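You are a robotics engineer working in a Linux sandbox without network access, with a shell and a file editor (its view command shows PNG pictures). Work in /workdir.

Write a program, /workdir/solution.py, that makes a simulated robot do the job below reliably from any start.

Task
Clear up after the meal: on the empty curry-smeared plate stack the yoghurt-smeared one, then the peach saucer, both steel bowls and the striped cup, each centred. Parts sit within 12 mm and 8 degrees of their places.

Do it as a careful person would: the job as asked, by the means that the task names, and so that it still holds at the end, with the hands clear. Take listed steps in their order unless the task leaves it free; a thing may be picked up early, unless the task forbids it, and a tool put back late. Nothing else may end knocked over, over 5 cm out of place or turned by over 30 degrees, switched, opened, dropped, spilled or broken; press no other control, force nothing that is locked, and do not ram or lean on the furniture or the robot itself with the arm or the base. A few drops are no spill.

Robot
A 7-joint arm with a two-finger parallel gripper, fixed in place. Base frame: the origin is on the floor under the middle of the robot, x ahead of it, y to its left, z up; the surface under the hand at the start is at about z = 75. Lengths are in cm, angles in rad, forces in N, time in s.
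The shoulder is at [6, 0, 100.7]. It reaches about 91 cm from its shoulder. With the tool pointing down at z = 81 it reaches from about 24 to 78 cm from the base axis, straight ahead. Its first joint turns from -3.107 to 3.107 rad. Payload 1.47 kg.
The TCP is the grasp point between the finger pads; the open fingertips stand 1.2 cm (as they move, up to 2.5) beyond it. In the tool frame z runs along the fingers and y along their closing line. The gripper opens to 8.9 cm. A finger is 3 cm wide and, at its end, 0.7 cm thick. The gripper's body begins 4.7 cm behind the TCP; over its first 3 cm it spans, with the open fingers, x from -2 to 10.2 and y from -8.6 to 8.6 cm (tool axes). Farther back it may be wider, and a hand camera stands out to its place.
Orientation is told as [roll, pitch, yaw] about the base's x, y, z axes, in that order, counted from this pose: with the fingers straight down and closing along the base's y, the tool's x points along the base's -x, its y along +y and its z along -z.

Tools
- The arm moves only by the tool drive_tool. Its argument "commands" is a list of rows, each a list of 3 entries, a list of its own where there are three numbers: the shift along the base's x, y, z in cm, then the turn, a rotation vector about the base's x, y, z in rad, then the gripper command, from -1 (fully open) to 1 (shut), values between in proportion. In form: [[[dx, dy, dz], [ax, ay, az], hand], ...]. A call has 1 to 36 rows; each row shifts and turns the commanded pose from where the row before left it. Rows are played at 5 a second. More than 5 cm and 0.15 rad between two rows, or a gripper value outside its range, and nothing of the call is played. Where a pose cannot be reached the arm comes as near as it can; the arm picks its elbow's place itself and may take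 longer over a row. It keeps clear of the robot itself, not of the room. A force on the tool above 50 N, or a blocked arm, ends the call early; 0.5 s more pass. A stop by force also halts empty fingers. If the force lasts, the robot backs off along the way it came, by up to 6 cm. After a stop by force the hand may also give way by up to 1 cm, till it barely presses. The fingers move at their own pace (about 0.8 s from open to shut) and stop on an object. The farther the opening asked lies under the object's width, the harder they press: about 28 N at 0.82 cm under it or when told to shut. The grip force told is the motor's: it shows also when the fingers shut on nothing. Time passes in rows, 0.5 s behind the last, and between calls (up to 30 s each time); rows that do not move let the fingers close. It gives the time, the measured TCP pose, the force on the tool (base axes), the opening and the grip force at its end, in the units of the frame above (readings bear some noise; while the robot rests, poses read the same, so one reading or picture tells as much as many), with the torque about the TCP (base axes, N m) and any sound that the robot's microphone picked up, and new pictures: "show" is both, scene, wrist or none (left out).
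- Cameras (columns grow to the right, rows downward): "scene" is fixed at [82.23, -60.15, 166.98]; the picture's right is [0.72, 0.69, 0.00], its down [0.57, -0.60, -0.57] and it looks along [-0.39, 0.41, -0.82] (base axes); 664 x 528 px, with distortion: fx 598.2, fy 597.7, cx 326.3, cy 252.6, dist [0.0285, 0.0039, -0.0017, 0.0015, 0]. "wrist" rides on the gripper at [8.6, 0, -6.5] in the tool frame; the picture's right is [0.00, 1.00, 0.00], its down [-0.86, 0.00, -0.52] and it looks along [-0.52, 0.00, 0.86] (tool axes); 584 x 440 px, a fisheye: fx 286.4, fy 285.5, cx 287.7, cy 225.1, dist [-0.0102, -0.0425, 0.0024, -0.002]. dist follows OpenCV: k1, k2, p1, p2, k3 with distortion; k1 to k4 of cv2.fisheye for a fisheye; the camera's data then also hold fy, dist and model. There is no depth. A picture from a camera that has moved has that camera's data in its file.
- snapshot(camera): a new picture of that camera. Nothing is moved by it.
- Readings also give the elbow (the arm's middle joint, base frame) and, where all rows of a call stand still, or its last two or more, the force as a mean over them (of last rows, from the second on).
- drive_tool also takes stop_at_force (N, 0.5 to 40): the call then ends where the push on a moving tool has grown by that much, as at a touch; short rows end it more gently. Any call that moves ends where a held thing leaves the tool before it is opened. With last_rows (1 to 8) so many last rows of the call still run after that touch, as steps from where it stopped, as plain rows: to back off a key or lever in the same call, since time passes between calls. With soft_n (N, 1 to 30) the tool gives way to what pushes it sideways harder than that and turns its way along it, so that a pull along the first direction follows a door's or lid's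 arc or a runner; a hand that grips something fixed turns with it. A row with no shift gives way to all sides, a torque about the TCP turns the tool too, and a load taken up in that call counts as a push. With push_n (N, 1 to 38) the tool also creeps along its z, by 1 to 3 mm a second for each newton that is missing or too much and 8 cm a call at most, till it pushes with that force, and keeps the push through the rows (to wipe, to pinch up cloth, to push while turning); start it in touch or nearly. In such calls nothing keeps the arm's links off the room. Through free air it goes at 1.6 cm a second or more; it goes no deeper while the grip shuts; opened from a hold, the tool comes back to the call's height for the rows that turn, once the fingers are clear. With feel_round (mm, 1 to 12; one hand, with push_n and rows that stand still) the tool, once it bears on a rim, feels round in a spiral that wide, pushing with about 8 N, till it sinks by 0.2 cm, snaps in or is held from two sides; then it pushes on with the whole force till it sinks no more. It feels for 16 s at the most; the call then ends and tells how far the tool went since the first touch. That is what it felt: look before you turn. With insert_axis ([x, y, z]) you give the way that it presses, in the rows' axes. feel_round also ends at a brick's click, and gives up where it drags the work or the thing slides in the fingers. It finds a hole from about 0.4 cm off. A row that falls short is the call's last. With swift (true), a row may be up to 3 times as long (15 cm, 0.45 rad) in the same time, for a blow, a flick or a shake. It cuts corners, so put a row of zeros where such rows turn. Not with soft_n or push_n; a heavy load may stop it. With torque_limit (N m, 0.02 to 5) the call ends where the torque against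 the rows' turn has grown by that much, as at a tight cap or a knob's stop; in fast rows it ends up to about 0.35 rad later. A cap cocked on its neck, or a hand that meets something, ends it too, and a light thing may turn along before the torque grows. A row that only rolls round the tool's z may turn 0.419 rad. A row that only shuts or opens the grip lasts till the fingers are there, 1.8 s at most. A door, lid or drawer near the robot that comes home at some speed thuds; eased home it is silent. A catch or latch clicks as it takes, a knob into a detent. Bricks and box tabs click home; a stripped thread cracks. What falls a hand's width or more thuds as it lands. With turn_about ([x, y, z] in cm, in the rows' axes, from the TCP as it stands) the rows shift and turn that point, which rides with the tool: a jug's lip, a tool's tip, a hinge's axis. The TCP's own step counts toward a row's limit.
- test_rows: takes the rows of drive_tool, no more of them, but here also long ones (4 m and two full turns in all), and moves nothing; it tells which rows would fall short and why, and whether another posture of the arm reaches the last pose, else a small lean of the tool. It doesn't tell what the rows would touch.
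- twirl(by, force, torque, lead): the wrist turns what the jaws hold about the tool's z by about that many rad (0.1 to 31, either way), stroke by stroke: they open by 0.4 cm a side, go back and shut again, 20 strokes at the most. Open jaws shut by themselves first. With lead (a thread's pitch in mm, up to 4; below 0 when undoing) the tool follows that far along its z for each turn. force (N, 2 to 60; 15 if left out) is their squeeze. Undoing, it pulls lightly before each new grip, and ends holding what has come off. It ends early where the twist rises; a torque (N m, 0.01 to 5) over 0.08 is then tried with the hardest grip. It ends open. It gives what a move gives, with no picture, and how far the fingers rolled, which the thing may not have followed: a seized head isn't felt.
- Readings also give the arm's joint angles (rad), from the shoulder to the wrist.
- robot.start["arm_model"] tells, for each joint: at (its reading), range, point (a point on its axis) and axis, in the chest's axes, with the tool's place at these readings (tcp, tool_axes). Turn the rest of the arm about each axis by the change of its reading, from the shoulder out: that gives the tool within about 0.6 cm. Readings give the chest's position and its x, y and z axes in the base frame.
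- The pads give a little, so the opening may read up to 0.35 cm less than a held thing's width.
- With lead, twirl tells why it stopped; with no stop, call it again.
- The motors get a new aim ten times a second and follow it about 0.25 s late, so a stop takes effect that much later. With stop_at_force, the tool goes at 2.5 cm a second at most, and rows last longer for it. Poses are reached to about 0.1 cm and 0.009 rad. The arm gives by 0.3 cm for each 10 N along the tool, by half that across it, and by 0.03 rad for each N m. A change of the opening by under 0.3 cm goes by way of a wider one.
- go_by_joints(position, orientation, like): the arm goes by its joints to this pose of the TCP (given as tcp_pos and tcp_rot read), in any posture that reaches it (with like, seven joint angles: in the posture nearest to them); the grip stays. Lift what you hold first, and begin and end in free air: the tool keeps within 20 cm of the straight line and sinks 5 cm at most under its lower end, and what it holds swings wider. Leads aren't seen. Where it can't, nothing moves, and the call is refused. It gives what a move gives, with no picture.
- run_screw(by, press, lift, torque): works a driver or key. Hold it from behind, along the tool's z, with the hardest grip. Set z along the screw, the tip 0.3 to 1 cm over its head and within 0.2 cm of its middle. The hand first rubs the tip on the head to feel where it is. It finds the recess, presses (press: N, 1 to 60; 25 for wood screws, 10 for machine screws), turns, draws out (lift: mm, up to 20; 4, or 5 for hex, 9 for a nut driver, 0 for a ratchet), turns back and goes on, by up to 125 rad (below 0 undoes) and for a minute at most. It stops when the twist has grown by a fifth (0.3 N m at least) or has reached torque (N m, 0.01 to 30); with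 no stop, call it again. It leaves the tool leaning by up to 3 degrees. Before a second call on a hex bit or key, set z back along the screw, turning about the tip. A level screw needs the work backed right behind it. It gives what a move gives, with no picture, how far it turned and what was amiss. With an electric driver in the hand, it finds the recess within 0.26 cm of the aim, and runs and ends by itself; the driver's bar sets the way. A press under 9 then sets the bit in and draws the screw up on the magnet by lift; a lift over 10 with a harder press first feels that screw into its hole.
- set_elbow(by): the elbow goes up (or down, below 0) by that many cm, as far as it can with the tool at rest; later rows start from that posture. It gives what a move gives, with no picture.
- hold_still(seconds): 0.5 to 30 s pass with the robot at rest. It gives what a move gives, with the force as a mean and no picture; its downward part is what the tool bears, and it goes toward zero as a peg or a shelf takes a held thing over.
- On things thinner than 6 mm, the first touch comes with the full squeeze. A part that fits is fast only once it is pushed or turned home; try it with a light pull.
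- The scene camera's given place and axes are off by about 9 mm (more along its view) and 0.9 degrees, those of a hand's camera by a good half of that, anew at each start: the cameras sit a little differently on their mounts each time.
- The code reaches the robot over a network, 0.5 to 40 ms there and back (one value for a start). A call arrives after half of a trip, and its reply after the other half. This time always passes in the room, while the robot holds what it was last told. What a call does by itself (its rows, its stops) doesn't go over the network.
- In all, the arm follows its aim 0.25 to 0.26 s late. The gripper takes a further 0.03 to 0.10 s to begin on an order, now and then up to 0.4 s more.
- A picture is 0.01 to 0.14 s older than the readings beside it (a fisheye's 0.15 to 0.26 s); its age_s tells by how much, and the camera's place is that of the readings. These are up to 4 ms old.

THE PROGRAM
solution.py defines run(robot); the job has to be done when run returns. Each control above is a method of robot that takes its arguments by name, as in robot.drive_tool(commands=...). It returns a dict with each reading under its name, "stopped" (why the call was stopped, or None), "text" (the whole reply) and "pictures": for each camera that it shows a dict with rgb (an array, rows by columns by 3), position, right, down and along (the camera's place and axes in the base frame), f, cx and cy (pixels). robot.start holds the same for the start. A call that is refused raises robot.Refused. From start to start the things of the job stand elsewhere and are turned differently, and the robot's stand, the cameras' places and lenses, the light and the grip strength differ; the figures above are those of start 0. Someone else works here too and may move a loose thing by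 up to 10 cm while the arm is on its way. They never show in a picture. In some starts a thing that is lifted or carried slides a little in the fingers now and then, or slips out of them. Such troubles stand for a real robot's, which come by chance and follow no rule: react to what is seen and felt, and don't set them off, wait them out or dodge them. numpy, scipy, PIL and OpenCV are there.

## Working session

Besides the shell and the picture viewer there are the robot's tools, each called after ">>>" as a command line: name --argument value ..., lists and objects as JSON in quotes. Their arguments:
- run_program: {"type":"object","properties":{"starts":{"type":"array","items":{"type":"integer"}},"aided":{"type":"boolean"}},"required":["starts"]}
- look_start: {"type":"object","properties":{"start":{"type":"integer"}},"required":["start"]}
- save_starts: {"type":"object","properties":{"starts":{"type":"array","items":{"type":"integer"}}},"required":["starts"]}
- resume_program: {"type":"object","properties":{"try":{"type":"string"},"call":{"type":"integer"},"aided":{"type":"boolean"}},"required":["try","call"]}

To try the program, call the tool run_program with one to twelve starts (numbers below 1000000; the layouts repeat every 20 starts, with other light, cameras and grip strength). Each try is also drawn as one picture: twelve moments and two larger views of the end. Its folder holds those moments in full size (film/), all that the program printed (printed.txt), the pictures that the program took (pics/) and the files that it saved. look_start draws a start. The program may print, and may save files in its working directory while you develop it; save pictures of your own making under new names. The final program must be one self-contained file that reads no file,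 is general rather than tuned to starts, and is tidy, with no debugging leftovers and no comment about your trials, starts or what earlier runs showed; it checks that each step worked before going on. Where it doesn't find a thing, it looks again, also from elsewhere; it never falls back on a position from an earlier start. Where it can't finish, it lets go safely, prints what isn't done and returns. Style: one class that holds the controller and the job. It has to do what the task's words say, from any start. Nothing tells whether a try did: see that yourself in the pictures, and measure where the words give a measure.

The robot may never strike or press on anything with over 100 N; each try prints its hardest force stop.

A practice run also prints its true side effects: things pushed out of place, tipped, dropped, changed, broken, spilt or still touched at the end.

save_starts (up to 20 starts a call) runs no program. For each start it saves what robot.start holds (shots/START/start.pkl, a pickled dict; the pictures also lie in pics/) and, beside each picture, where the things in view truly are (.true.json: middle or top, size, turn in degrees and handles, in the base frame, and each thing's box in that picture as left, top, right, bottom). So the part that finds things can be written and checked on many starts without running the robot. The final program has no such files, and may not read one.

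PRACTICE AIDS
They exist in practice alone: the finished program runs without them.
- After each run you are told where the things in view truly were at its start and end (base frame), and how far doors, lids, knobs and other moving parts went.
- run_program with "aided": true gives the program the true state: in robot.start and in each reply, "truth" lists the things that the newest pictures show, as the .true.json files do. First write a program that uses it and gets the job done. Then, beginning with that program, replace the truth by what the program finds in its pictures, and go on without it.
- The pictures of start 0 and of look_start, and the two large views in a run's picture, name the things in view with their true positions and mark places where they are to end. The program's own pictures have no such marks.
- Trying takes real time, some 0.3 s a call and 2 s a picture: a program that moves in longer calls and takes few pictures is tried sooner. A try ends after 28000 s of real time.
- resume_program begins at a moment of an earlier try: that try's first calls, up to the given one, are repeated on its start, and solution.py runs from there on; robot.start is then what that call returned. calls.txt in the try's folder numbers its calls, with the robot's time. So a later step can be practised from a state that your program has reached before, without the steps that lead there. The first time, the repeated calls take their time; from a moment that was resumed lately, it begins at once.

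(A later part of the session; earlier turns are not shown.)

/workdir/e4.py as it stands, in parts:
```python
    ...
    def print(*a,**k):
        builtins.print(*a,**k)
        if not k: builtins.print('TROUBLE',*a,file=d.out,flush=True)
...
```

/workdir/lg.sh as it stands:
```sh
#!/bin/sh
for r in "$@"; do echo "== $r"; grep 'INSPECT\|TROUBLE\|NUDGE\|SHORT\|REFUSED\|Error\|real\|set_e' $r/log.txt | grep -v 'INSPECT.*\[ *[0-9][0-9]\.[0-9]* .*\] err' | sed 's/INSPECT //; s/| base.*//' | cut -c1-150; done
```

>>> run_program --starts '[22,23,30,36,21,32]' --aided true

```text
start 22: the program ran to its end; ended at 399 s after 240 calls; force stops 0; side effects: none; picture: runs/012_start22/film.png
truly, at the start (base frame, cm): curry plate middle [29.6, 38.3, 76.4], turned -50.0 degrees; yoghurt plate middle [29.6, 19.5, 76.4], turned -15.0 degrees; peach saucer middle [42.8, 50.8, 76.1], turned -91.0 degrees; steel bowl middle [28.8, -24.9, 76.5], turned -78.0 degrees; steel bowl middle [63.1, -3.8, 76.5], turned -106.0 degrees; striped cup middle [26.6, 2.7, 78.4], turned -85.0 degrees; jug lid middle [48.2, 29.8, 97.0], turned 28.0 degrees; water jug middle [46.0, 28.6, 85.9], turned 28.0 degrees; jug lid middle [55.1, 13.0, 99.7], turned 2.0 degrees; water jug middle [52.9, 12.9, 86.9], turned 2.0 degrees; holder cap middle [25.5, 51.6, 76.4], turned -49.0 degrees; toothpick holder middle [27.9, 53.9, 76.4], turned -46.0 degrees; chicken scrap middle [63.0, 46.8, 76.5], turned -117.0 degrees; chicken scrap middle [65.1, 44.1, 76.7], turned -70.0 degrees; chicken bone middle [64.5, 46.1, 76.6], turned -142.0 degrees; pizza box inner wall middle [37.5, 63.1, 75.1], turned to -0.0 degrees (shut 90.0, open 0.0)
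truly, at the end (base frame, cm): curry plate middle [29.7, 38.3, 76.4], turned -50.0 degrees; yoghurt plate middle [29.8, 38.3, 77.1], turned -13.0 degrees; peach saucer middle [29.3, 38.2, 77.2], turned -73.0 degrees; steel bowl middle [29.8, 38.2, 78.8], turned -19.0 degrees; steel bowl middle [29.8, 38.2, 78.2], turned 116.0 degrees; striped cup middle [30.5, 37.0, 81.1], turned -55.0 degrees; jug lid middle [48.2, 29.8, 97.0], turned 28.0 degrees; holder cap middle [25.5, 51.6, 76.4], turned -49.0 degrees; toothpick holder middle [27.9, 53.9, 76.4], turned -46.0 degrees; water jug middle [46.0, 28.6, 85.9], turned 28.0 degrees; pizza box inner wall middle [37.5, 63.1, 75.1], turned to -0.0 degrees (shut 90.0, open 0.0); pizza box wall top middle [37.5, 66.0, 75.1], turned to -0.0 degrees (shut 90.0, open 0.0); pizza box left front ear middle [25.7, 69.1, 75.1], turned to -0.0 degrees (shut 90.0, open 0.0); pizza box front wall middle [37.5, 69.0, 75.1], turned to -0.0 degrees (shut 90.0, open 0.0); jug lid middle [55.1, 13.0, 99.7], turned 2.0 degrees; water jug middle [52.9, 12.9, 86.9], turned 2.0 degrees
truly, parts that move: pizza box inner wall turns from 90 (shut) to 0 (open) degrees: -0 at the start, -0 to -0 on the way, -0 at the end; pizza box wall top turns from 90 (shut) to 0 (open) degrees: -0 at the start, -0 to -0 on the way, -0 at the end; pizza box left front ear turns from 90 (shut) to 0 (open) degrees: -0 at the start, -0 to -0 on the way, -0 at the end; pizza box front wall turns from 90 (shut) to 0 (open) degrees: -0 at the start, -0 to -0 on the way, -0 at the end; pizza box left side turns from 90 (shut) to 0 (open) degrees: 0 at the start, 0 to 0 on the way, 0 at the end; pizza box right front ear turns from 90 (shut) to 0 (open) degrees: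 -0 at the start, -0 to -0 on the way, -0 at the end
peach saucer: the peach saucer has been moved
second steel bowl: stopped in row 2: the held thing left the tool; the commanded pose is now the measured one
second steel bowl: stopped in row 2: the held thing left the tool; the commanded pose is now the measured one
All dishes are stacked on the curry plate.

start 23: the program ran to its end; ended at 388 s after 236 calls; force stops 0; side effects: none; picture: runs/012_start23/film.png
truly, at the start (base frame, cm): curry plate middle [29.6, 33.3, 76.4], turned -50.0 degrees; yoghurt plate middle [29.6, 14.5, 76.4], turned -15.0 degrees; peach saucer middle [41.8, 45.9, 76.1], turned -81.0 degrees; steel bowl middle [28.3, -28.7, 76.5], turned -86.0 degrees; steel bowl middle [58.4, -8.4, 76.5], turned -84.0 degrees; striped cup middle [28.4, -2.4, 78.4], turned -80.0 degrees; holder cap middle [25.5, 46.6, 76.4], turned -49.0 degrees; toothpick holder middle [27.9, 48.9, 76.4], turned -46.0 degrees; jug lid middle [48.2, 24.8, 97.0], turned 28.0 degrees; water jug middle [46.0, 23.6, 85.9], turned 28.0 degrees; pizza box left front ear middle [25.7, 64.1, 75.1], turned to -0.0 degrees (shut 90.0, open 0.0); pizza box inner wall middle [37.5, 58.1, 75.1], turned to -0.0 degrees (shut 90.0, open 0.0); pizza box wall top middle [37.5, 61.0, 75.1], turned to -0.0 degrees (shut 90.0, open 0.0); pizza box front wall middle [37.5, 64.0, 75.1], turned to -0.0 degrees (shut 90.0, open 0.0)
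truly, at the end (base frame, cm): curry plate middle [29.9, 32.2, 76.4], turned -42.0 degrees; yoghurt plate middle [29.9, 32.2, 76.9], turned -20.0 degrees; peach saucer middle [29.5, 32.3, 77.1], turned -82.0 degrees; steel bowl middle [29.9, 31.8, 78.6], turned 22.0 degrees; steel bowl middle [29.9, 31.8, 78.0], turned 112.0 degrees; striped cup middle [30.1, 33.2, 80.9], turned 85.0 degrees; jug lid middle [48.2, 24.8, 97.0], turned 28.0 degrees; water jug middle [46.0, 23.6, 85.9], turned 28.0 degrees; holder cap middle [25.5, 46.6, 76.4], turned -49.0 degrees; toothpick holder middle [27.9, 48.9, 76.4], turned -46.0 degrees; pizza box inner wall middle [37.5, 58.1, 75.1], turned to -0.0 degrees (shut 90.0, open 0.0); jug lid middle [55.1, 8.0, 99.7], turned 2.0 degrees; pizza box wall top middle [37.5, 61.0, 75.1], turned to -0.0 degrees (shut 90.0, open 0.0); water jug middle [52.9, 7.9, 86.9], turned 2.0 degrees; pizza box left front ear middle [25.7, 64.1, 75.1], turned to -0.0 degrees (shut 90.0, open 0.0); pizza box front wall middle [37.5, 64.0, 75.1], turned to -0.0 degrees (shut 90.0, open 0.0)
truly, parts that move: pizza box left front ear turns from 90 (shut) to 0 (open) degrees: -0 at the start, -0 to -0 on the way, -0 at the end; pizza box inner wall turns from 90 (shut) to 0 (open) degrees: -0 at the start, -0 to -0 on the way, -0 at the end; pizza box wall top turns from 90 (shut) to 0 (open) degrees: -0 at the start, -0 to -0 on the way, -0 at the end; pizza box front wall turns from 90 (shut) to 0 (open) degrees: -0 at the start, -0 to -0 on the way, -0 at the end; pizza box right front ear turns from 90 (shut) to 0 (open) degrees: -0 at the start, -0 to -0 on the way, -0 at the end; pizza box left side turns from 90 (shut) to 0 (open) degrees: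 0 at the start, 0 to 0 on the way, 0 at the end; pizza box right side turns from 90 (shut) to 0 (open) degrees: 0 at the start, 0 to 0 on the way, 0 at the end
yoghurt plate: the yoghurt plate slipped out
second steel bowl: stopped in row 3: the held thing left the tool; the commanded pose is now the measured one
All dishes are stacked on the curry plate.

start 30: the program ran to its end; ended at 322 s after 190 calls; force stops 0; side effects: none; picture: runs/012_start30/film.png
truly, at the start (base frame, cm): curry plate middle [29.6, 38.3, 76.4], turned -50.0 degrees; yoghurt plate middle [29.6, 19.5, 76.4], turned -15.0 degrees; peach saucer middle [45.7, 50.8, 76.1], turned -92.0 degrees; steel bowl middle [28.4, -21.9, 76.5], turned -91.0 degrees; steel bowl middle [57.4, -2.8, 76.5], turned -88.0 degrees; striped cup middle [28.4, 2.6, 78.4], turned -80.0 degrees; jug lid middle [48.2, 29.8, 97.0], turned 28.0 degrees; water jug middle [46.0, 28.6, 85.9], turned 28.0 degrees; jug lid middle [55.1, 13.0, 99.7], turned 2.0 degrees; water jug middle [52.9, 12.9, 86.9], turned 2.0 degrees; holder cap middle [25.5, 51.6, 76.4], turned -49.0 degrees; toothpick holder middle [27.9, 53.9, 76.4], turned -46.0 degrees; chicken scrap middle [63.0, 46.8, 76.5], turned -117.0 degrees; chicken bone middle [64.5, 46.1, 76.6], turned -142.0 degrees; chicken scrap middle [65.1, 44.1, 76.7], turned -70.0 degrees; pizza box inner wall middle [37.5, 63.1, 75.1], turned to -0.0 degrees (shut 90.0, open 0.0)
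truly, at the end (base frame, cm): curry plate middle [29.7, 38.2, 76.4], turned -49.0 degrees; yoghurt plate middle [29.8, 38.2, 77.1], turned -11.0 degrees; peach saucer middle [29.3, 38.4, 77.2], turned -77.0 degrees; steel bowl middle [29.5, 37.8, 78.8], turned 0.0 degrees; steel bowl middle [29.5, 37.8, 78.2], turned 135.0 degrees; striped cup middle [30.7, 37.5, 81.1], turned -35.0 degrees; jug lid middle [48.2, 29.8, 97.0], turned 28.0 degrees; water jug middle [46.0, 28.6, 85.9], turned 28.0 degrees; holder cap middle [25.5, 51.6, 76.4], turned -49.0 degrees; toothpick holder middle [27.9, 53.9, 76.4], turned -46.0 degrees; jug lid middle [55.1, 13.0, 99.7], turned 2.0 degrees; water jug middle [52.9, 12.9, 86.9], turned 2.0 degrees; pizza box inner wall middle [37.5, 63.1, 75.1], turned to -0.0 degrees (shut 90.0, open 0.0); pizza box wall top middle [37.5, 66.0, 75.1], turned to -0.0 degrees (shut 90.0, open 0.0); pizza box left front ear middle [25.7, 69.1, 75.1], turned to -0.0 degrees (shut 90.0, open 0.0); chicken scrap middle [63.0, 46.8, 76.5], turned -117.0 degrees
truly, parts that move: pizza box inner wall turns from 90 (shut) to 0 (open) degrees: -0 at the start, -0 to -0 on the way, -0 at the end; pizza box wall top turns from 90 (shut) to 0 (open) degrees: -0 at the start, -0 to -0 on the way, -0 at the end; pizza box left front ear turns from 90 (shut) to 0 (open) degrees: -0 at the start, -0 to -0 on the way, -0 at the end; pizza box front wall turns from 90 (shut) to 0 (open) degrees: -0 at the start, -0 to -0 on the way, -0 at the end; pizza box right front ear turns from 90 (shut) to 0 (open) degrees: -0 at the start, -0 to -0 on the way, -0 at the end; pizza box left side turns from 90 (shut) to 0 (open) degrees: 0 at the start, 0 to 0 on the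 way, 0 at the end
All dishes are stacked on the curry plate.

start 36: the program ran to its end; ended at 352 s after 216 calls; force stops 0; side effects: none; picture: runs/012_start36/film.png
truly, at the start (base frame, cm): curry plate middle [43.3, -29.6, 76.4], turned -140.0 degrees; yoghurt plate middle [24.5, -29.6, 76.4], turned -105.0 degrees; peach saucer middle [55.6, -44.4, 76.1], turned 179.0 degrees; steel bowl middle [-17.6, -28.1, 76.5], turned 174.0 degrees; steel bowl middle [0.2, -56.7, 76.5], turned 179.0 degrees; striped cup middle [7.6, -28.4, 78.4], turned -170.0 degrees; jug lid middle [34.7, -48.3, 97.0], turned -62.0 degrees; jug lid middle [18.0, -55.1, 99.7], turned -88.0 degrees; water jug middle [33.6, -46.0, 85.9], turned -62.0 degrees; water jug middle [17.9, -52.9, 86.9], turned -88.0 degrees; paper scrap middle [0.2, -32.5, 75.1], its own corners [[3.6, -32.8, 75.0], [-0.6, -29.2, 75.0], [-3.1, -32.3, 75.0], [1.1, -35.8, 75.0]], 100% lying open; potato piece middle [30.3, -72.7, 77.7], turned 142.0 degrees; food tub middle [30.5, -74.9, 78.8], turned -142.0 degrees; newspaper sheet middle [-6.1, -40.3, 75.1], its own corners [[6.8, -40.1, 75.1], [-3.8, -27.6, 75.2], [-19.1, -40.5, 75.0], [-8.4, -53.0, 75.3]], 100% lying open; chicken piece middle [28.3, -75.6, 77.6], turned -118.0 degrees; chicken scrap middle [49.1, -65.1, 76.7], turned -160.0 degrees
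truly, at the end (base frame, cm): curry plate middle [43.3, -29.7, 76.4], turned -140.0 degrees; yoghurt plate middle [43.3, -29.7, 77.1], turned -104.0 degrees; peach saucer middle [43.5, -29.5, 77.3], turned 165.0 degrees; steel bowl middle [43.2, -30.1, 78.9], turned -123.0 degrees; steel bowl middle [43.2, -30.1, 78.2], turned 150.0 degrees; striped cup middle [42.4, -30.1, 81.2], turned -166.0 degrees; jug lid middle [34.7, -48.3, 97.0], turned -62.0 degrees; water jug middle [33.6, -46.0, 85.9], turned -62.0 degrees; holder cap middle [56.6, -25.5, 76.4], turned -139.0 degrees; toothpick holder middle [58.9, -27.9, 76.4], turned -136.0 degrees; jug lid middle [18.0, -55.1, 99.7], turned -88.0 degrees; pizza box inner wall middle [68.1, -37.5, 75.1], turned to -0.0 degrees (shut 90.0, open 0.0); water jug middle [17.9, -52.9, 86.9], turned -88.0 degrees; pizza box wall top middle [71.0, -37.5, 75.1], turned to -0.0 degrees (shut 90.0, open 0.0); chicken scrap middle [51.8, -63.0, 76.5], turned 153.0 degrees; pizza box front wall middle [74.0, -37.5, 75.1], turned to -0.0 degrees (shut 90.0, open 0.0)
truly, parts that move: pizza box inner wall turns from 90 (shut) to 0 (open) degrees: -0 at the start, -0 to -0 on the way, -0 at the end; pizza box wall top turns from 90 (shut) to 0 (open) degrees: -0 at the start, -0 to -0 on the way, -0 at the end; pizza box left front ear turns from 90 (shut) to 0 (open) degrees: -0 at the start, -0 to -0 on the way, -0 at the end; pizza box front wall turns from 90 (shut) to 0 (open) degrees: -0 at the start, -0 to -0 on the way, -0 at the end; pizza box right front ear turns from 90 (shut) to 0 (open) degrees: -0 at the start, -0 to -0 on the way, -0 at the end; pizza box left side turns from 90 (shut) to 0 (open) degrees: 0 at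 the start, 0 to 0 on the way, 0 at the end
first steel bowl: a pose was out of reach
second steel bowl: stopped in row 2: the held thing left the tool; the commanded pose is now the measured one
All dishes are stacked on the curry plate.

start 21: the program ran to its end; ended at 341 s after 196 calls; force stops 0; side effects: none; picture: runs/012_start21/film.png
truly, at the start (base frame, cm): curry plate middle [51.5, -4.4, 76.4], turned -95.0 degrees; yoghurt plate middle [38.3, -17.7, 76.4], turned -60.0 degrees; peach saucer middle [70.8, -5.4, 76.1], turned -118.0 degrees; steel bowl middle [7.2, -48.8, 76.5], turned -135.0 degrees; steel bowl middle [41.8, -54.2, 76.5], turned -145.0 degrees; striped cup middle [25.5, -28.9, 78.4], turned -125.0 degrees; jug lid middle [51.7, -40.4, 99.7], turned -43.0 degrees; water jug middle [50.1, -38.8, 86.9], turned -43.0 degrees; jug lid middle [58.7, -23.7, 97.0], turned -17.0 degrees; paper scrap middle [23.2, -37.0, 75.1], its own corners [[25.8, -34.7, 75.0], [20.3, -35.2, 75.0], [20.6, -39.2, 75.0], [26.1, -38.7, 75.0]], 100% lying open; water jug middle [56.3, -22.9, 85.9], turned -17.0 degrees; newspaper sheet middle [24.2, -46.9, 75.1], its own corners [[33.2, -37.7, 75.1], [16.8, -36.3, 75.2], [15.2, -56.2, 75.0], [31.6, -57.6, 75.3]], 100% lying open; plastic wrapper middle [13.2, -55.5, 75.2], its own corners [[15.9, -48.5, 75.5], [6.2, -58.5, 75.2], [10.5, -62.6, 75.0], [20.2, -52.6, 75.2]], 100% lying open; bread cloth middle [21.5, -64.7, 76.1], its own corners [[27.6, -61.0, 75.2], [20.5, -55.5, 75.6], [18.0, -71.8, 70.5], [30.1, -63.8, 75.8]], 31% lying open
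truly, at the end (base frame, cm): curry plate middle [51.5, -4.5, 76.4], turned -94.0 degrees; yoghurt plate middle [51.4, -4.5, 77.1], turned -58.0 degrees; peach saucer middle [51.8, -4.2, 77.3], turned -117.0 degrees; steel bowl middle [52.1, -5.0, 78.8], turned 148.0 degrees; steel bowl middle [52.1, -5.0, 78.2], turned -167.0 degrees; striped cup middle [51.7, -5.6, 81.1], turned -95.0 degrees; jug lid middle [58.7, -23.7, 97.0], turned -17.0 degrees; water jug middle [56.3, -22.9, 85.9], turned -17.0 degrees; holder cap middle [58.0, 7.9, 76.4], turned -94.0 degrees; toothpick holder middle [61.4, 7.8, 76.4], turned -91.0 degrees; jug lid middle [51.7, -40.4, 99.7], turned -43.0 degrees; pizza box inner wall middle [74.7, 7.5, 75.1], turned to -0.0 degrees (shut 90.0, open 0.0); water jug middle [50.1, -38.8, 86.9], turned -43.0 degrees; pizza box wall top middle [76.7, 9.6, 75.1], turned to -0.0 degrees (shut 90.0, open 0.0); chicken scrap middle [81.2, -22.0, 76.5], turned -162.0 degrees; pizza box front wall middle [78.8, 11.7, 75.1], turned to -0.0 degrees (shut 90.0, open 0.0)
truly, parts that move: pizza box inner wall turns from 90 (shut) to 0 (open) degrees: -0 at the start, -0 to -0 on the way, -0 at the end; pizza box left front ear turns from 90 (shut) to 0 (open) degrees: -0 at the start, -0 to -0 on the way, -0 at the end; pizza box wall top turns from 90 (shut) to 0 (open) degrees: -0 at the start, -0 to -0 on the way, -0 at the end; pizza box front wall turns from 90 (shut) to 0 (open) degrees: -0 at the start, -0 to -0 on the way, -0 at the end; pizza box right front ear turns from 90 (shut) to 0 (open) degrees: -0 at the start, -0 to -0 on the way, -0 at the end; pizza box left side turns from 90 (shut) to 0 (open) degrees: 0 at the start, 0 to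 0 on the way, 0 at the end
All dishes are stacked on the curry plate.

start 32: the program ran to its end; ended at 391 s after 224 calls; force stops 0; side effects: none; picture: runs/012_start32/film.png
truly, at the start (base frame, cm): curry plate middle [55.1, -0.9, 76.4], turned -95.0 degrees; yoghurt plate middle [41.8, -14.2, 76.4], turned -60.0 degrees; peach saucer middle [76.4, -4.2, 76.1], turned -140.0 degrees; steel bowl middle [9.8, -44.0, 76.5], turned -143.0 degrees; steel bowl middle [48.2, -53.6, 76.5], turned -26.0 degrees; striped cup middle [28.1, -24.5, 78.4], turned -127.0 degrees; jug lid middle [55.2, -36.8, 99.7], turned -43.0 degrees; paper scrap middle [26.7, -33.4, 75.1], its own corners [[29.3, -31.2, 75.0], [23.8, -31.7, 75.0], [24.2, -35.6, 75.0], [29.6, -35.2, 75.0]], 100% lying open; jug lid middle [62.2, -20.1, 97.0], turned -17.0 degrees; water jug middle [53.6, -35.3, 86.9], turned -43.0 degrees; newspaper sheet middle [27.7, -43.4, 75.1], its own corners [[36.8, -34.1, 75.1], [20.4, -32.8, 75.2], [18.7, -52.7, 75.0], [35.1, -54.1, 75.3]], 100% lying open; water jug middle [59.8, -19.4, 85.9], turned -17.0 degrees; plastic wrapper middle [16.7, -52.0, 75.2], its own corners [[19.4, -44.9, 75.5], [9.7, -55.0, 75.2], [14.0, -59.1, 75.0], [23.7, -49.1, 75.2]], 100% lying open
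truly, at the end (base frame, cm): curry plate middle [55.1, -1.0, 76.4], turned -95.0 degrees; yoghurt plate middle [55.0, -0.9, 77.1], turned -59.0 degrees; peach saucer middle [54.9, -0.5, 77.3], turned -140.0 degrees; steel bowl middle [55.1, -0.9, 78.9], turned -79.0 degrees; steel bowl middle [55.1, -0.9, 78.2], turned -79.0 degrees; striped cup middle [54.9, -2.3, 81.1], turned -83.0 degrees; jug lid middle [62.2, -20.1, 97.0], turned -17.0 degrees; water jug middle [59.8, -19.4, 85.9], turned -17.0 degrees; holder cap middle [61.5, 11.4, 76.4], turned -94.0 degrees; toothpick holder middle [64.9, 11.4, 76.4], turned -91.0 degrees; jug lid middle [55.2, -36.8, 99.7], turned -43.0 degrees; pizza box inner wall middle [78.2, 11.0, 75.1], turned to -0.0 degrees (shut 90.0, open 0.0); water jug middle [53.6, -35.3, 86.9], turned -43.0 degrees; pizza box wall top middle [80.3, 13.1, 75.1], turned to -0.0 degrees (shut 90.0, open 0.0); chicken scrap middle [84.7, -18.5, 76.5], turned -162.0 degrees; pizza box front wall middle [82.4, 15.2, 75.1], turned to -0.0 degrees (shut 90.0, open 0.0)
truly, parts that move: pizza box inner wall turns from 90 (shut) to 0 (open) degrees: -0 at the start, -0 to -0 on the way, -0 at the end; pizza box left front ear turns from 90 (shut) to 0 (open) degrees: -0 at the start, -0 to -0 on the way, -0 at the end; pizza box wall top turns from 90 (shut) to 0 (open) degrees: -0 at the start, -0 to -0 on the way, -0 at the end; pizza box front wall turns from 90 (shut) to 0 (open) degrees: -0 at the start, -0 to -0 on the way, -0 at the end; pizza box right front ear turns from 90 (shut) to 0 (open) degrees: -0 at the start, -0 to -0 on the way, -0 at the end
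first steel bowl: the first steel bowl has been moved
second steel bowl: stopped in row 3: the held thing left the tool; the commanded pose is now the measured one
All dishes are stacked on the curry plate.
```

```bash
cd /workdir && sh lg.sh runs/012_*
```

```text
== runs/012_start21
   . set_e t 190.2 dt 1.6 [47.54 -0.42 87.73] 2.6 [-0.4, -0.6, 0.1] q [-0.14  0.26  0.45  2.07  2.49 -0.77 -0.04]   ['row 1']
   . set_e t 264.6 dt 1.4 [47.91 -1.12 88.89] 2.56 [-0.1, -0.6, -0.2] q [-0.77 -0.24  0.84  2.53 -0.17  0.59  2.54]   
NUDGE second steel bowl
TROUBLE All dishes are stacked on the curry plate.
real 611.9572129249573
== runs/012_start22
TROUBLE peach saucer: the peach saucer has been moved
NUDGE second steel bowl
TROUBLE second steel bowl: stopped in row 2: the held thing left the tool; the commanded pose is now the measured one
NUDGE second steel bowl
TROUBLE second steel bowl: stopped in row 2: the held thing left the tool; the commanded pose is now the measured one
TROUBLE All dishes are stacked on the curry plate.
real 664.3065702915192
== runs/012_start23
TROUBLE yoghurt plate: the yoghurt plate slipped out
NUDGE second steel bowl
TROUBLE second steel bowl: stopped in row 3: the held thing left the tool; the commanded pose is now the measured one
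TROUBLE All dishes are stacked on the curry plate.
real 676.8340537548065
== runs/012_start30
TROUBLE All dishes are stacked on the curry plate.
real 574.7539684772491
== runs/012_start32
TROUBLE first steel bowl: the first steel bowl has been moved
   . set_e t 220.1 dt 3.0 [ 38.92 -14.51  82.77] 0.6 [-0.5, 0.3, -0.2] q [-1.04 -0.27  0.78  2.79 -0.72  0.38  0.13]   
NUDGE second steel bowl
TROUBLE second steel bowl: stopped in row 3: the held thing left the tool; the commanded pose is now the measured one
TROUBLE All dishes are stacked on the curry plate.
real 665.407063961029
== runs/012_start36
TROUBLE first steel bowl: a pose was out of reach
NUDGE second steel bowl
TROUBLE second steel bowl: stopped in row 2: the held thing left the tool; the commanded pose is now the measured one
TROUBLE All dishes are stacked on the curry plate.
real 617.8827373981476
```

```bash
cd /workdir && for n in 22 36 32; do echo == $n; grep -B9 'TROUBLE second' runs/012_start$n/log.txt | grep -v 'find\|go_by' | cut -c1-170; done; echo; grep -A12 'GRIP' runs/012_start30/log.txt | grep -v 'find\|go_by' | sed -n '26,42p' | cut -c1-170
```

```text
== 22
INSPECT second steel bowl [29.58 38.25 80.89] [0.75 9.71] err [-0.01  0.06  0.17] tilt 9.7/13 | base err [0.07 0.03 0.28] tilt 1.0/1
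NUDGE second steel bowl
   . drive t 294.1 dt 1.9 [28.45 42.07 95.25] 0.2 [-0.1, 0.7, 0.3] q [ 1.1   0.22  0.04  1.78 -0.12  1.38 -1.96]   
   . drive t 298.4 dt 3.0 [29.42 38.58 82.21] 0.2 [-0.1, -0.6, -0.9] q [ 1.    0.17  0.03  2.29 -0.01  0.68 -2.12]   
   . drive t 300.9 dt 2.5 [29.36 38.59 80.9 ] 0.2 [-0.3, -0.7, 0.3] q [ 0.99  0.2   0.03  2.3  -0.01  0.64 -2.11]  stopped in row 10: the force on the tool changed by as 
   . drive t 303.2 dt 2.3 [29.55 38.12 80.14] 0.02 [-0.6, 0.4, 5.4] q [ 0.98  0.2   0.03  2.33 -0.01  0.61 -2.12]   
   . drive t 304.2 dt 1.0 [29.51 37.98 80.38] 0.41 [0.5, 1.1, 0.2] q [ 0.98  0.19  0.04  2.33 -0.01  0.62 -2.12]  stopped in row 2: the held thing left the tool; the comm
TROUBLE second steel bowl: stopped in row 2: the held thing left the tool; the commanded pose is now the measured one
--
INSPECT second steel bowl [29.56 37.84 80.41] [0.23 5.83] err [-0.22 -0.    0.28] tilt 5.8/1 | base err [0.02 0.08 0.28] tilt 1.0/1
NUDGE second steel bowl
   . drive t 322.9 dt 1.9 [26.6  41.19 95.85] 0.4 [1.2, 0.0, 0.9] q [ 1.11  0.1   0.09  1.93 -0.22  1.28 -2.37]   
   . drive t 327.1 dt 2.9 [29.77 37.95 81.65] 0.4 [-0.3, -0.9, -0.1] q [ 0.97  0.17  0.04  2.31 -0.01  0.66 -2.65]   
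   . drive t 329.8 dt 2.7 [29.78 37.98 80.2 ] 0.4 [-0.2, -0.1, 1.3] q [ 0.96  0.2   0.05  2.32 -0.01  0.62 -2.65]  stopped in row 11: the force on the tool changed by as 
   . drive t 332.1 dt 2.3 [29.71 38.14 80.12] 0.0 [0.5, -0.8, 5.6] q [ 0.97  0.2   0.04  2.33 -0.03  0.61 -2.63]   
   . drive t 333.0 dt 0.9 [29.6  38.06 80.26] 0.39 [0.4, 0.9, 0.0] q [ 0.96  0.2   0.05  2.32 -0.02  0.62 -2.63]  stopped in row 2: the held thing left the tool; the comm
TROUBLE second steel bowl: stopped in row 2: the held thing left the tool; the commanded pose is now the measured one
== 36
INSPECT second steel bowl [ 43.39 -30.27  80.53] [0.34 4.9 ] err [ 0.18 -0.06  0.2 ] tilt 4.9/2 | base err [ 0.22 -0.09  0.18] tilt 1.3/1
NUDGE second steel bowl
   . drive t 274.4 dt 1.9 [ 47.53 -28.78  95.51] 0.34 [1.2, 0.8, -0.6] q [-0.57  0.31  0.04  1.66 -0.15  1.41 -2.07]   
   . drive t 278.8 dt 3.0 [ 43.34 -30.03  81.81] 0.34 [0.3, -0.4, -0.3] q [-0.68  0.25  0.01  2.19  0.    0.7  -2.25]   
   . drive t 281.6 dt 2.8 [ 43.35 -30.13  80.29] 0.34 [-0.7, 0.2, 0.4] q [-0.69  0.29  0.01  2.2   0.    0.66 -2.25]  stopped in row 11: the force on the tool changed by 
   . drive t 283.4 dt 1.8 [ 43.61 -30.07  80.22] 0.0 [-0.1, -0.4, 5.6] q [-0.68  0.29  0.01  2.2   0.    0.65 -2.25]   
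   . drive t 284.3 dt 0.9 [ 43.56 -30.04  80.46] 0.21 [-0.4, -0.1, 0.0] q [-0.68  0.28  0.01  2.2   0.    0.66 -2.25]  stopped in row 2: the held thing left the tool; the
TROUBLE second steel bowl: stopped in row 2: the held thing left the tool; the commanded pose is now the measured one
== 32
INSPECT second steel bowl [54.74 -1.18 80.49] [0.43 5.94] err [-0.16 -0.08  0.16] tilt 5.9/4 | base err [-0.13 -0.01  0.04] tilt 0.7/1
NUDGE second steel bowl
   . drive t 307.4 dt 1.9 [55.99  1.15 95.64] 0.2 [-0.1, 1.0, -0.4] q [-0.03  0.14  0.08  1.9  -0.07  1.14 -0.97]   
   . drive t 311.3 dt 2.9 [54.92 -1.03 81.81] 0.2 [0.1, 0.0, -0.3] q [-0.07  0.28  0.05  2.15 -0.03  0.71 -1.05]   
   . drive t 314.0 dt 2.7 [54.91 -1.02 80.34] 0.2 [0.0, 0.4, 1.2] q [-0.02  0.31  0.    2.16 -0.01  0.67 -1.06]  stopped in row 11: the force on the tool changed by as mu
   . drive t 315.9 dt 1.9 [54.93 -0.76 80.22] 0.0 [-0.7, -1.1, 5.2] q [-0.02  0.31  0.01  2.17 -0.    0.66 -1.06]   
   . drive t 316.9 dt 1.0 [54.77 -0.72 80.7 ] 0.18 [-0.1, 0.1, 0.0] q [-0.02  0.3   0.01  2.17 -0.    0.68 -1.06]  stopped in row 3: the held thing left the tool; the com
TROUBLE second steel bowl: stopped in row 3: the held thing left the tool; the commanded pose is now the measured one

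  HOVER True err [-0.15 -0.34  0.  ] tilt 0.0/0
   . drive t 153.2 dt 1.8 [53.95 -6.53 78.37] 0.55 [1.0, 0.1, 1.7] q [-0.26  0.3   0.02  2.33  1.19  0.51 -0.52]   
   . drive t 155.1 dt 1.9 [53.82 -6.56 80.64] 0.55 [0.0, 0.1, -1.0] q [-0.23  0.23 -0.01  2.34  1.04  0.52 -0.37]   
--
  GRIP 0 1 
   . drive t 215.6 dt 5.7 [ 23.04 -27.04  91.91] 2.0 [-0.7, -0.3, 0.5] q [-1.24 -0.25 -0.03  2.46  0.39  1.24  2.7 ]   
  HOVER True err [0.01 0.1  0.  ] tilt 0.0/0
   . drive t 225.9 dt 3.6 [ 35.17 -21.64  81.26] 2.0 [-0.1, -0.6, -0.3] q [-0.51  0.28  0.02  2.17 -0.27  1.21 -1.9 ]   
  HOVER True err [0.01 0.1  0.  ] tilt 0.0/0
   . drive t 227.9 dt 2.0 [ 33.25 -21.67  78.3 ] 2.0 [-0.1, -0.4, -0.6] q [-0.53  0.3   0.01  2.25 -0.29  1.11 -1.88]   
  HOVER True err [0.01 0.1  0.  ] tilt 0.0/0
   . drive t 229.7 dt 1.8 [ 33.26 -21.67  78.31] 0.62 [-0.6, -0.3, 0.4] q [-0.53  0.3   0.01  2.25 -0.29  1.11 -1.88]   
--
  GRIP 345 -1 [282.]
   . drive t 280.3 dt 5.3 [33.37 -3.06 94.83] 8.9 [-0.8, -0.2, -0.8] q [-0.35 -0.19 -0.01  2.31  0.27  1.57  2.6 ]   
  HOVER True err [ 0.01  0.16 -0.01] tilt 0.0/0 handle [282.]/-80.0
   . drive t 290.2 dt 3.6 [28.46  5.39 83.85] 8.9 [-0.3, 0.1, -0.6] q [ 0.48 -0.41 -0.01  2.83 -0.34  1.01 -0.61]   
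```

```bash
cd /workdir && cat > lg.sh <<'EOF'
#!/bin/sh
for r in "$@"; do echo "== $r"; python3 - $r <<'P'
import sys,re
for l in open(sys.argv[1]+'/log.txt'):
    l=l.rstrip()
    if l.startswith('INSPECT'):
        m=re.match(r'INSPECT (.*?) \[(.*?)\] \[(.*?)\] (.*?)\|',l); off=float(m[3].split()[0])
        if off<12: print('  ',m[1][:12],m[3],m[4][:70])
    elif re.search('TROUBLE|NUDGE|SHORT|REFUSED|Error|^real|LETGO',l): print(l[:130])
P
done
EOF
sh lg.sh runs/012_* | grep -v 'All dishes\|^real\|left the tool'
```

```text
== runs/012_start21
  LETGO [ 0.   -0.45  1.67]
   yoghurt plat 0.19 2.88 err [-0.06 -0.17  0.04] tilt 2.9/2 
  LETGO [ 0.11 -0.54  0.6 ]
   peach saucer 0.35 1.38 err [-0.05 -0.12  0.04] tilt 1.4/1 
  LETGO [0.02 0.13 0.54]
   first steel  0.46 1.69 err [-0.08 -0.08  0.03] tilt 1.7/1 
  LETGO [ 0.14 -0.04  1.17]
   second steel 0.62 2.14 err [ 0.02 -0.18 -0.06] tilt 2.1/1 
NUDGE second steel bowl
   second steel 0.38 2.26 err [-0.06 -0.09 -0.09] tilt 2.3/1 
  LETGO [ 0.13  0.06 -0.  ]
   striped cup 0.24 1.22 err [-0.13 -0.29 -0.17] tilt 1.2/1 handle [-92.72]/-95.0 
== runs/012_start22
  LETGO [ 0.38 -0.13  1.83]
   yoghurt plat 0.42 1.04 err [0.09 0.11 0.28] tilt 1.0/1 
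TROUBLE peach saucer: the peach saucer has been moved
  LETGO [ 0.5  -0.01  0.58]
   peach saucer 0.59 3.   err [-0.17  0.1  -0.06] tilt 3.0/1 
  LETGO [0.11 0.03 0.41]
   first steel  0.25 2.58 err [-0.1  -0.02  0.08] tilt 2.6/1 
  LETGO [-0.1   0.13  1.34]
   second steel 0.75 9.71 err [-0.01  0.06  0.17] tilt 9.7/13 
NUDGE second steel bowl
   second steel 0.23 5.83 err [-0.22 -0.    0.28] tilt 5.8/1 
NUDGE second steel bowl
   second steel 0.23 4.63 err [-0.34  0.06  0.3 ] tilt 4.6/1 
  LETGO [ 0.08  0.12 -0.34]
   striped cup 0.45 1.99 err [ 0.03 -0.12 -0.03] tilt 2.0/1 handle [-57.22]/-55.0 
== runs/012_start23
TROUBLE yoghurt plate: the yoghurt plate slipped out
   yoghurt plat 0.05 0.76 err [ 0.19 -0.04  0.13] tilt 0.8/0 
  LETGO [ 0.36 -0.37  0.42]
   peach saucer 0.4  0.59 err [0.16 0.01 0.05] tilt 0.6/0 
  LETGO [-0.11 -0.03  0.65]
   first steel  0.36 0.99 err [ 0.13 -0.18  0.23] tilt 1.0/0 
  LETGO [0.06 0.11 1.33]
   second steel 0.41 7.04 err [ 0.11 -0.19  0.15] tilt 7.0/4 
NUDGE second steel bowl
   second steel 0.17 3.5  err [ 0.12 -0.12  0.18] tilt 3.5/3 
  LETGO [-0.16 -0.03 -0.29]
   striped cup 0.91 3.62 err [ 0.02 -0.22 -0.02] tilt 3.6/3 handle [86.9]/85.0 
  LETGO [ 0.01 -0.01 -0.3 ]
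   striped cup 0.46 2.26 err [ 0.02 -0.02  0.05] tilt 2.3/0 handle [86.94]/85.0 
== runs/012_start30
  LETGO [ 0.23 -0.21  1.71]
   yoghurt plat 0.51 1.77 err [ 0.28 -0.03  0.29] tilt 1.8/2 
  LETGO [0.47 0.19 0.6 ]
   peach saucer 0.59 2.84 err [-0.05  0.16  0.13] tilt 2.8/1 
  LETGO [0.01 0.12 0.2 ]
   first steel  0.44 1.35 err [-0.17 -0.12 -0.04] tilt 1.4/1 
  LETGO [0.02 0.16 1.52]
   second steel 0.32 3.72 err [-0.17 -0.1   0.01] tilt 3.7/4 
  LETGO [ 0.12  0.01 -0.24]
   striped cup 0.43 1.58 err [-0.13 -0.12 -0.06] tilt 1.6/1 handle [-32.99]/-35.0 
== runs/012_start32
  LETGO [ 0.07 -0.44  1.96]
   yoghurt plat 0.16 0.66 err [-0.03  0.02  0.04] tilt 0.7/2 
  LETGO [ 0.11 -0.54  0.76]
   peach saucer 0.51 1.07 err [-0.13 -0.08  0.16] tilt 1.1/1 
TROUBLE first steel bowl: the first steel bowl has been moved
  LETGO [ 0.04 -0.03  0.12]
   first steel  0.27 1.51 err [-0.09 -0.01  0.07] tilt 1.5/1 
  LETGO [0.02 0.03 1.43]
   second steel 0.43 5.94 err [-0.16 -0.08  0.16] tilt 5.9/4 
NUDGE second steel bowl
   second steel 0.14 1.4  err [-0.1   0.11  0.06] tilt 1.4/2 
  LETGO [ 0.04 -0.03 -0.03]
   striped cup 0.36 2.06 err [-0.03 -0.19  0.  ] tilt 2.1/1 handle [-80.89]/-83.0 
== runs/012_start36
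  LETGO [-0.02 -0.37  1.42]
   yoghurt plat 0.29 1.34 err [ 0.14 -0.    0.18] tilt 1.3/2 
  LETGO [-0.12 -0.52  0.56]
   peach saucer 0.24 0.18 err [ 0.03 -0.06  0.12] tilt 0.2/1 
  LETGO [ 0.05 -0.03  0.4 ]
TROUBLE first steel bowl: a pose was out of reach
   first steel  0.25 0.61 err [ 0.17 -0.13  0.31] tilt 0.6/1 
  LETGO [0.05 0.06 1.08]
   second steel 0.34 4.9  err [ 0.18 -0.06  0.2 ] tilt 4.9/2 
NUDGE second steel bowl
   second steel 0.38 3.3  err [ 0.26 -0.03  0.05] tilt 3.3/0 
  LETGO [ 0.01  0.08 -0.11]
   striped cup 0.33 2.7  err [0.06 0.   0.09] tilt 2.7/1 handle [-167.74]/-166.0 
```

```bash
cd /workdir && grep -B12 -A16 'TROUBLE yog' runs/012_start23/log.txt | cut -c1-190; echo; grep -B8 -A8 'TROUBLE first' runs/012_start36/log.txt | cut -c1-290
```

```text
  find 12 yoghurt plate q0.97 s0.97 seen0.79 d [-0.03 -0.16  0.14]
  HOVER True err [ 0.11  0.21 -0.02] tilt 0.0/0
   . drive t 60.7 dt 2.7 [23.48 20.86 77.97] 2.01 [0.0, -0.1, 0.9] q [ 1.41  0.24  0.    2.56 -0.79  1.17  1.27]  stopped in row 8: the force on the tool changed by as much as was asked; the
  find 13 yoghurt plate q0.95 s0.96 seen0.71 d [-0.08 -0.17  0.18]
  HOVER True err [ 0.11  0.21 -0.02] tilt 0.0/0
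   . drive t 62.3 dt 1.6 [23.48 20.85 78.  ] 0.97 [0.6, -0.1, 2.8] q [ 1.42  0.25  0.    2.55 -0.79  1.18  1.28]   
   . drive t 64.4 dt 2.1 [23.63 20.71 80.39] 0.71 [0.7, -0.4, -2.7] q [ 1.47  0.31  0.02  2.48 -0.79  1.38  1.31]   
  HAND 14 [-0.   -0.01  0.01] 0.9 err [-0.06  0.12  0.33] tilt 0.8/1
   . drive t 72.0 dt 7.6 [23.46 39.38 81.33] 0.31 [-0.4, 0.7, 1.4] q [ 1.52  0.71  0.04  1.75 -0.75  1.65  1.12]   
  HAND 15 [-1.05 -1.25  0.62] 9.6 err [-0.33  0.76  0.49] tilt 9.0/8
  find 15 curry plate q0.46 s0.48 seen0.35 d [ 1.2  -1.25  0.19]
   . drive t 73.7 dt 1.7 [25.63 38.41 82.8 ] 0.26 [1.0, 0.2, -0.7] q [ 1.5   0.65  0.02  1.82 -0.78  1.62  1.14]   
TROUBLE yoghurt plate: the yoghurt plate slipped out
   . drive t 75.3 dt 1.6 [25.63 38.43 82.77] 1.98 [-0.8, 1.0, -0.8] q [ 1.5   0.65  0.02  1.81 -0.78  1.63  1.15]   
   . drive t 77.0 dt 1.7 [23.9  40.02 83.79] 1.98 [-0.4, -0.1, -1.2] q [ 1.55  0.67  0.01  1.75 -0.75  1.67  1.12]   
   . drive t 80.6 dt 3.6 [23.9  39.99 90.88] 1.98 [0.3, -0.8, 0.6] q [ 1.55  0.54  0.01  1.75 -0.76  1.78  1.04]   
   . go_by t 82.8 dt 2.2 [48.92 41.94 94.55] 1.98 [0.0, -0.6, 0.8] q [ 1.06  0.55 -0.    1.5  -0.83  1.36  1.41] dq 0.00  
   . go_by t 84.8 dt 2.0 [30.62 40.77 94.95] 1.98 [-0.3, 0.6, 0.1] q [ 1.16  0.29  0.02  1.72 -0.32  1.48  1.24] dq 0.02  
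   . go_by t 88.5 dt 3.7 [27.91 37.93 95.85] 1.98 [-0.2, 0.3, -0.4] q [ 1.08  0.09  0.1   1.95 -0.28  1.36 -0.57] dq 0.09  
   . go_by t 91.2 dt 2.7 [25.07 34.85 95.87] 1.98 [0.6, 0.3, 0.2] q [ 1.2  -0.11 -0.01  2.17 -0.22  1.25 -2.39] dq 0.01  
  find 19 curry plate q0.61 s0.61 seen0.33 d [-0.96  0.21 -0.01]
   . go_by t 92.3 dt 1.1 [28.28 34.34 93.04] 1.98 [-0.1, 0.0, 0.2] q [ 1.15 -0.05 -0.04  2.19 -0.24  1.16 -2.44] dq 0.04  
   . go_by t 96.7 dt 4.4 [30.18 35.55 93.05] 1.98 [0.3, -0.5, -0.2] q [ 1.04  0.01  0.04  2.12 -0.24  1.16  0.67] dq 0.04  
  find 21 yoghurt plate q0.77 s0.77 seen0.88 d [-1.1   0.67  0.05]
INSPECT yoghurt plate [30.1  32.17 78.17] [0.05 0.76] err [ 0.19 -0.04  0.13] tilt 0.8/0 | base err [ 0.2  -0.03 -0.02] tilt 0.0/0
   . go_by t 98.0 dt 1.3 [35.54 47.78 91.02] 1.98 [-0.7, 0.0, 0.3] q [ 1.13  0.29  0.03  1.91 -0.58  0.9   0.44] dq 0.03  
   . go_by t 101.5 dt 3.5 [38.08 44.88 91.86] 1.98 [-0.6, -0.7, -0.2] q [ 1.06  0.23 -0.04  1.95 -0.28  0.84  2.77] dq 0.04  
  find 23 peach saucer q0.73 s0.73 seen0.95 d [-0.09 -0.15 -0.11]
INSPECT peach saucer [42.04 46.02 76.95] [18.32  0.  ] err [ 0.24  0.12 -0.  ] tilt 0.0/0 | base err [ 0.19 -0.04  0.13] tilt 0.8/0

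   . drive t 179.7 dt 4.4 [ 42.08 -24.94  83.35] 0.58 [0.1, 0.6, -0.3] q [-2.9  -0.38  2.59  2.15  2.51 -0.47  0.04]   
  HAND 37 [-0.05  0.02  0.09] 1.1 err [0.01 0.02 0.48] tilt 1.8/2
  find 37 yoghurt plate q0.76 s0.77 seen0.59 d [ 0.11  0.02 -0.  ]
   . drive t 180.6 dt 0.9 [ 42.14 -24.86  83.4 ] 0.58 [0.9, 0.8, -0.3] q [-2.94 -0.38  2.59  2.12  2.62 -0.49 -0.1 ]   
   . drive t 183.5 dt 2.9 [ 42.09 -24.86  80.59] 0.58 [0.4, -0.6, 0.6] q [-2.92 -0.45  2.58  2.13  2.62 -0.41 -0.06]  stopped in row 12: the force on the tool changed by as much as was asked; the co 
  LETGO [ 0.05 -0.03  0.4 ]
   . drive t 185.1 dt 1.6 [ 42.35 -25.45  81.09] 1.98 [-0.5, 0.3, -1.1] q [-2.95 -0.45  2.59  2.11  2.63 -0.43 -0.08]   
   . drive t 186.9 dt 1.8 [ 42.24 -25.2   82.08] 2.62 [0.8, 1.5, 0.4] q [-3.07 -0.45  2.57  1.99  3.03 -0.54 -0.6 ]   ['row 4 (row 4: joint 1, 5 at its end (1 is at the shoulder); short by 0.3 cm and 0.035 rad)']
TROUBLE first steel bowl: a pose was out of reach
   . drive t 188.3 dt 1.4 [ 42.24 -25.2   82.08] 2.62 [0.3, -0.5, -0.6] q [-3.07 -0.45  2.57  1.99  3.03 -0.54 -0.6 ]   
   . drive t 190.1 dt 1.8 [ 41.88 -24.36  84.41] 2.62 [-0.9, 0.8, 0.3] q [-3.02 -0.39  2.53  2.    3.   -0.59 -0.57]   
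   . drive t 193.6 dt 3.5 [ 41.95 -24.31  91.43] 2.62 [0.1, -0.8, -0.1] q [-2.97 -0.28  2.48  1.92  2.97 -0.76 -0.59]   
   . go_by t 195.6 dt 2.0 [ 52.92 -39.23 114.73] 2.62 [0.0, 0.2, -0.9] q [-2.42 -0.1   1.87  1.83  2.19 -0.22 -0.58] dq 0.08  
   . go_by t 197.1 dt 1.5 [ 58.97 -39.78 127.88] 2.62 [0.2, -0.5, 0.3] q [-1.84  0.04  1.2   1.72  1.59  0.34 -0.72] dq 0.04  
   . go_by t 198.6 dt 1.5 [ 60.3  -35.88 116.24] 2.62 [0.5, -1.2, 0.6] q [-1.29  0.21  0.57  1.61  0.89  0.9  -0.77] dq 0.05  
   . go_by t 200.1 dt 1.5 [ 46.92 -35.1   97.  ] 2.62 [0.3, 0.0, 0.7] q [-0.78  0.39 -0.01  1.51  0.19  1.44 -0.83] dq 0.01  
   . go_by t 202.9 dt 2.8 [ 46.2  -23.89  97.05] 2.62 [0.7, 0.7, 0.2] q [-0.51  0.11  0.08  1.89 -0.23  1.3  -2.45] dq 0.08  
```

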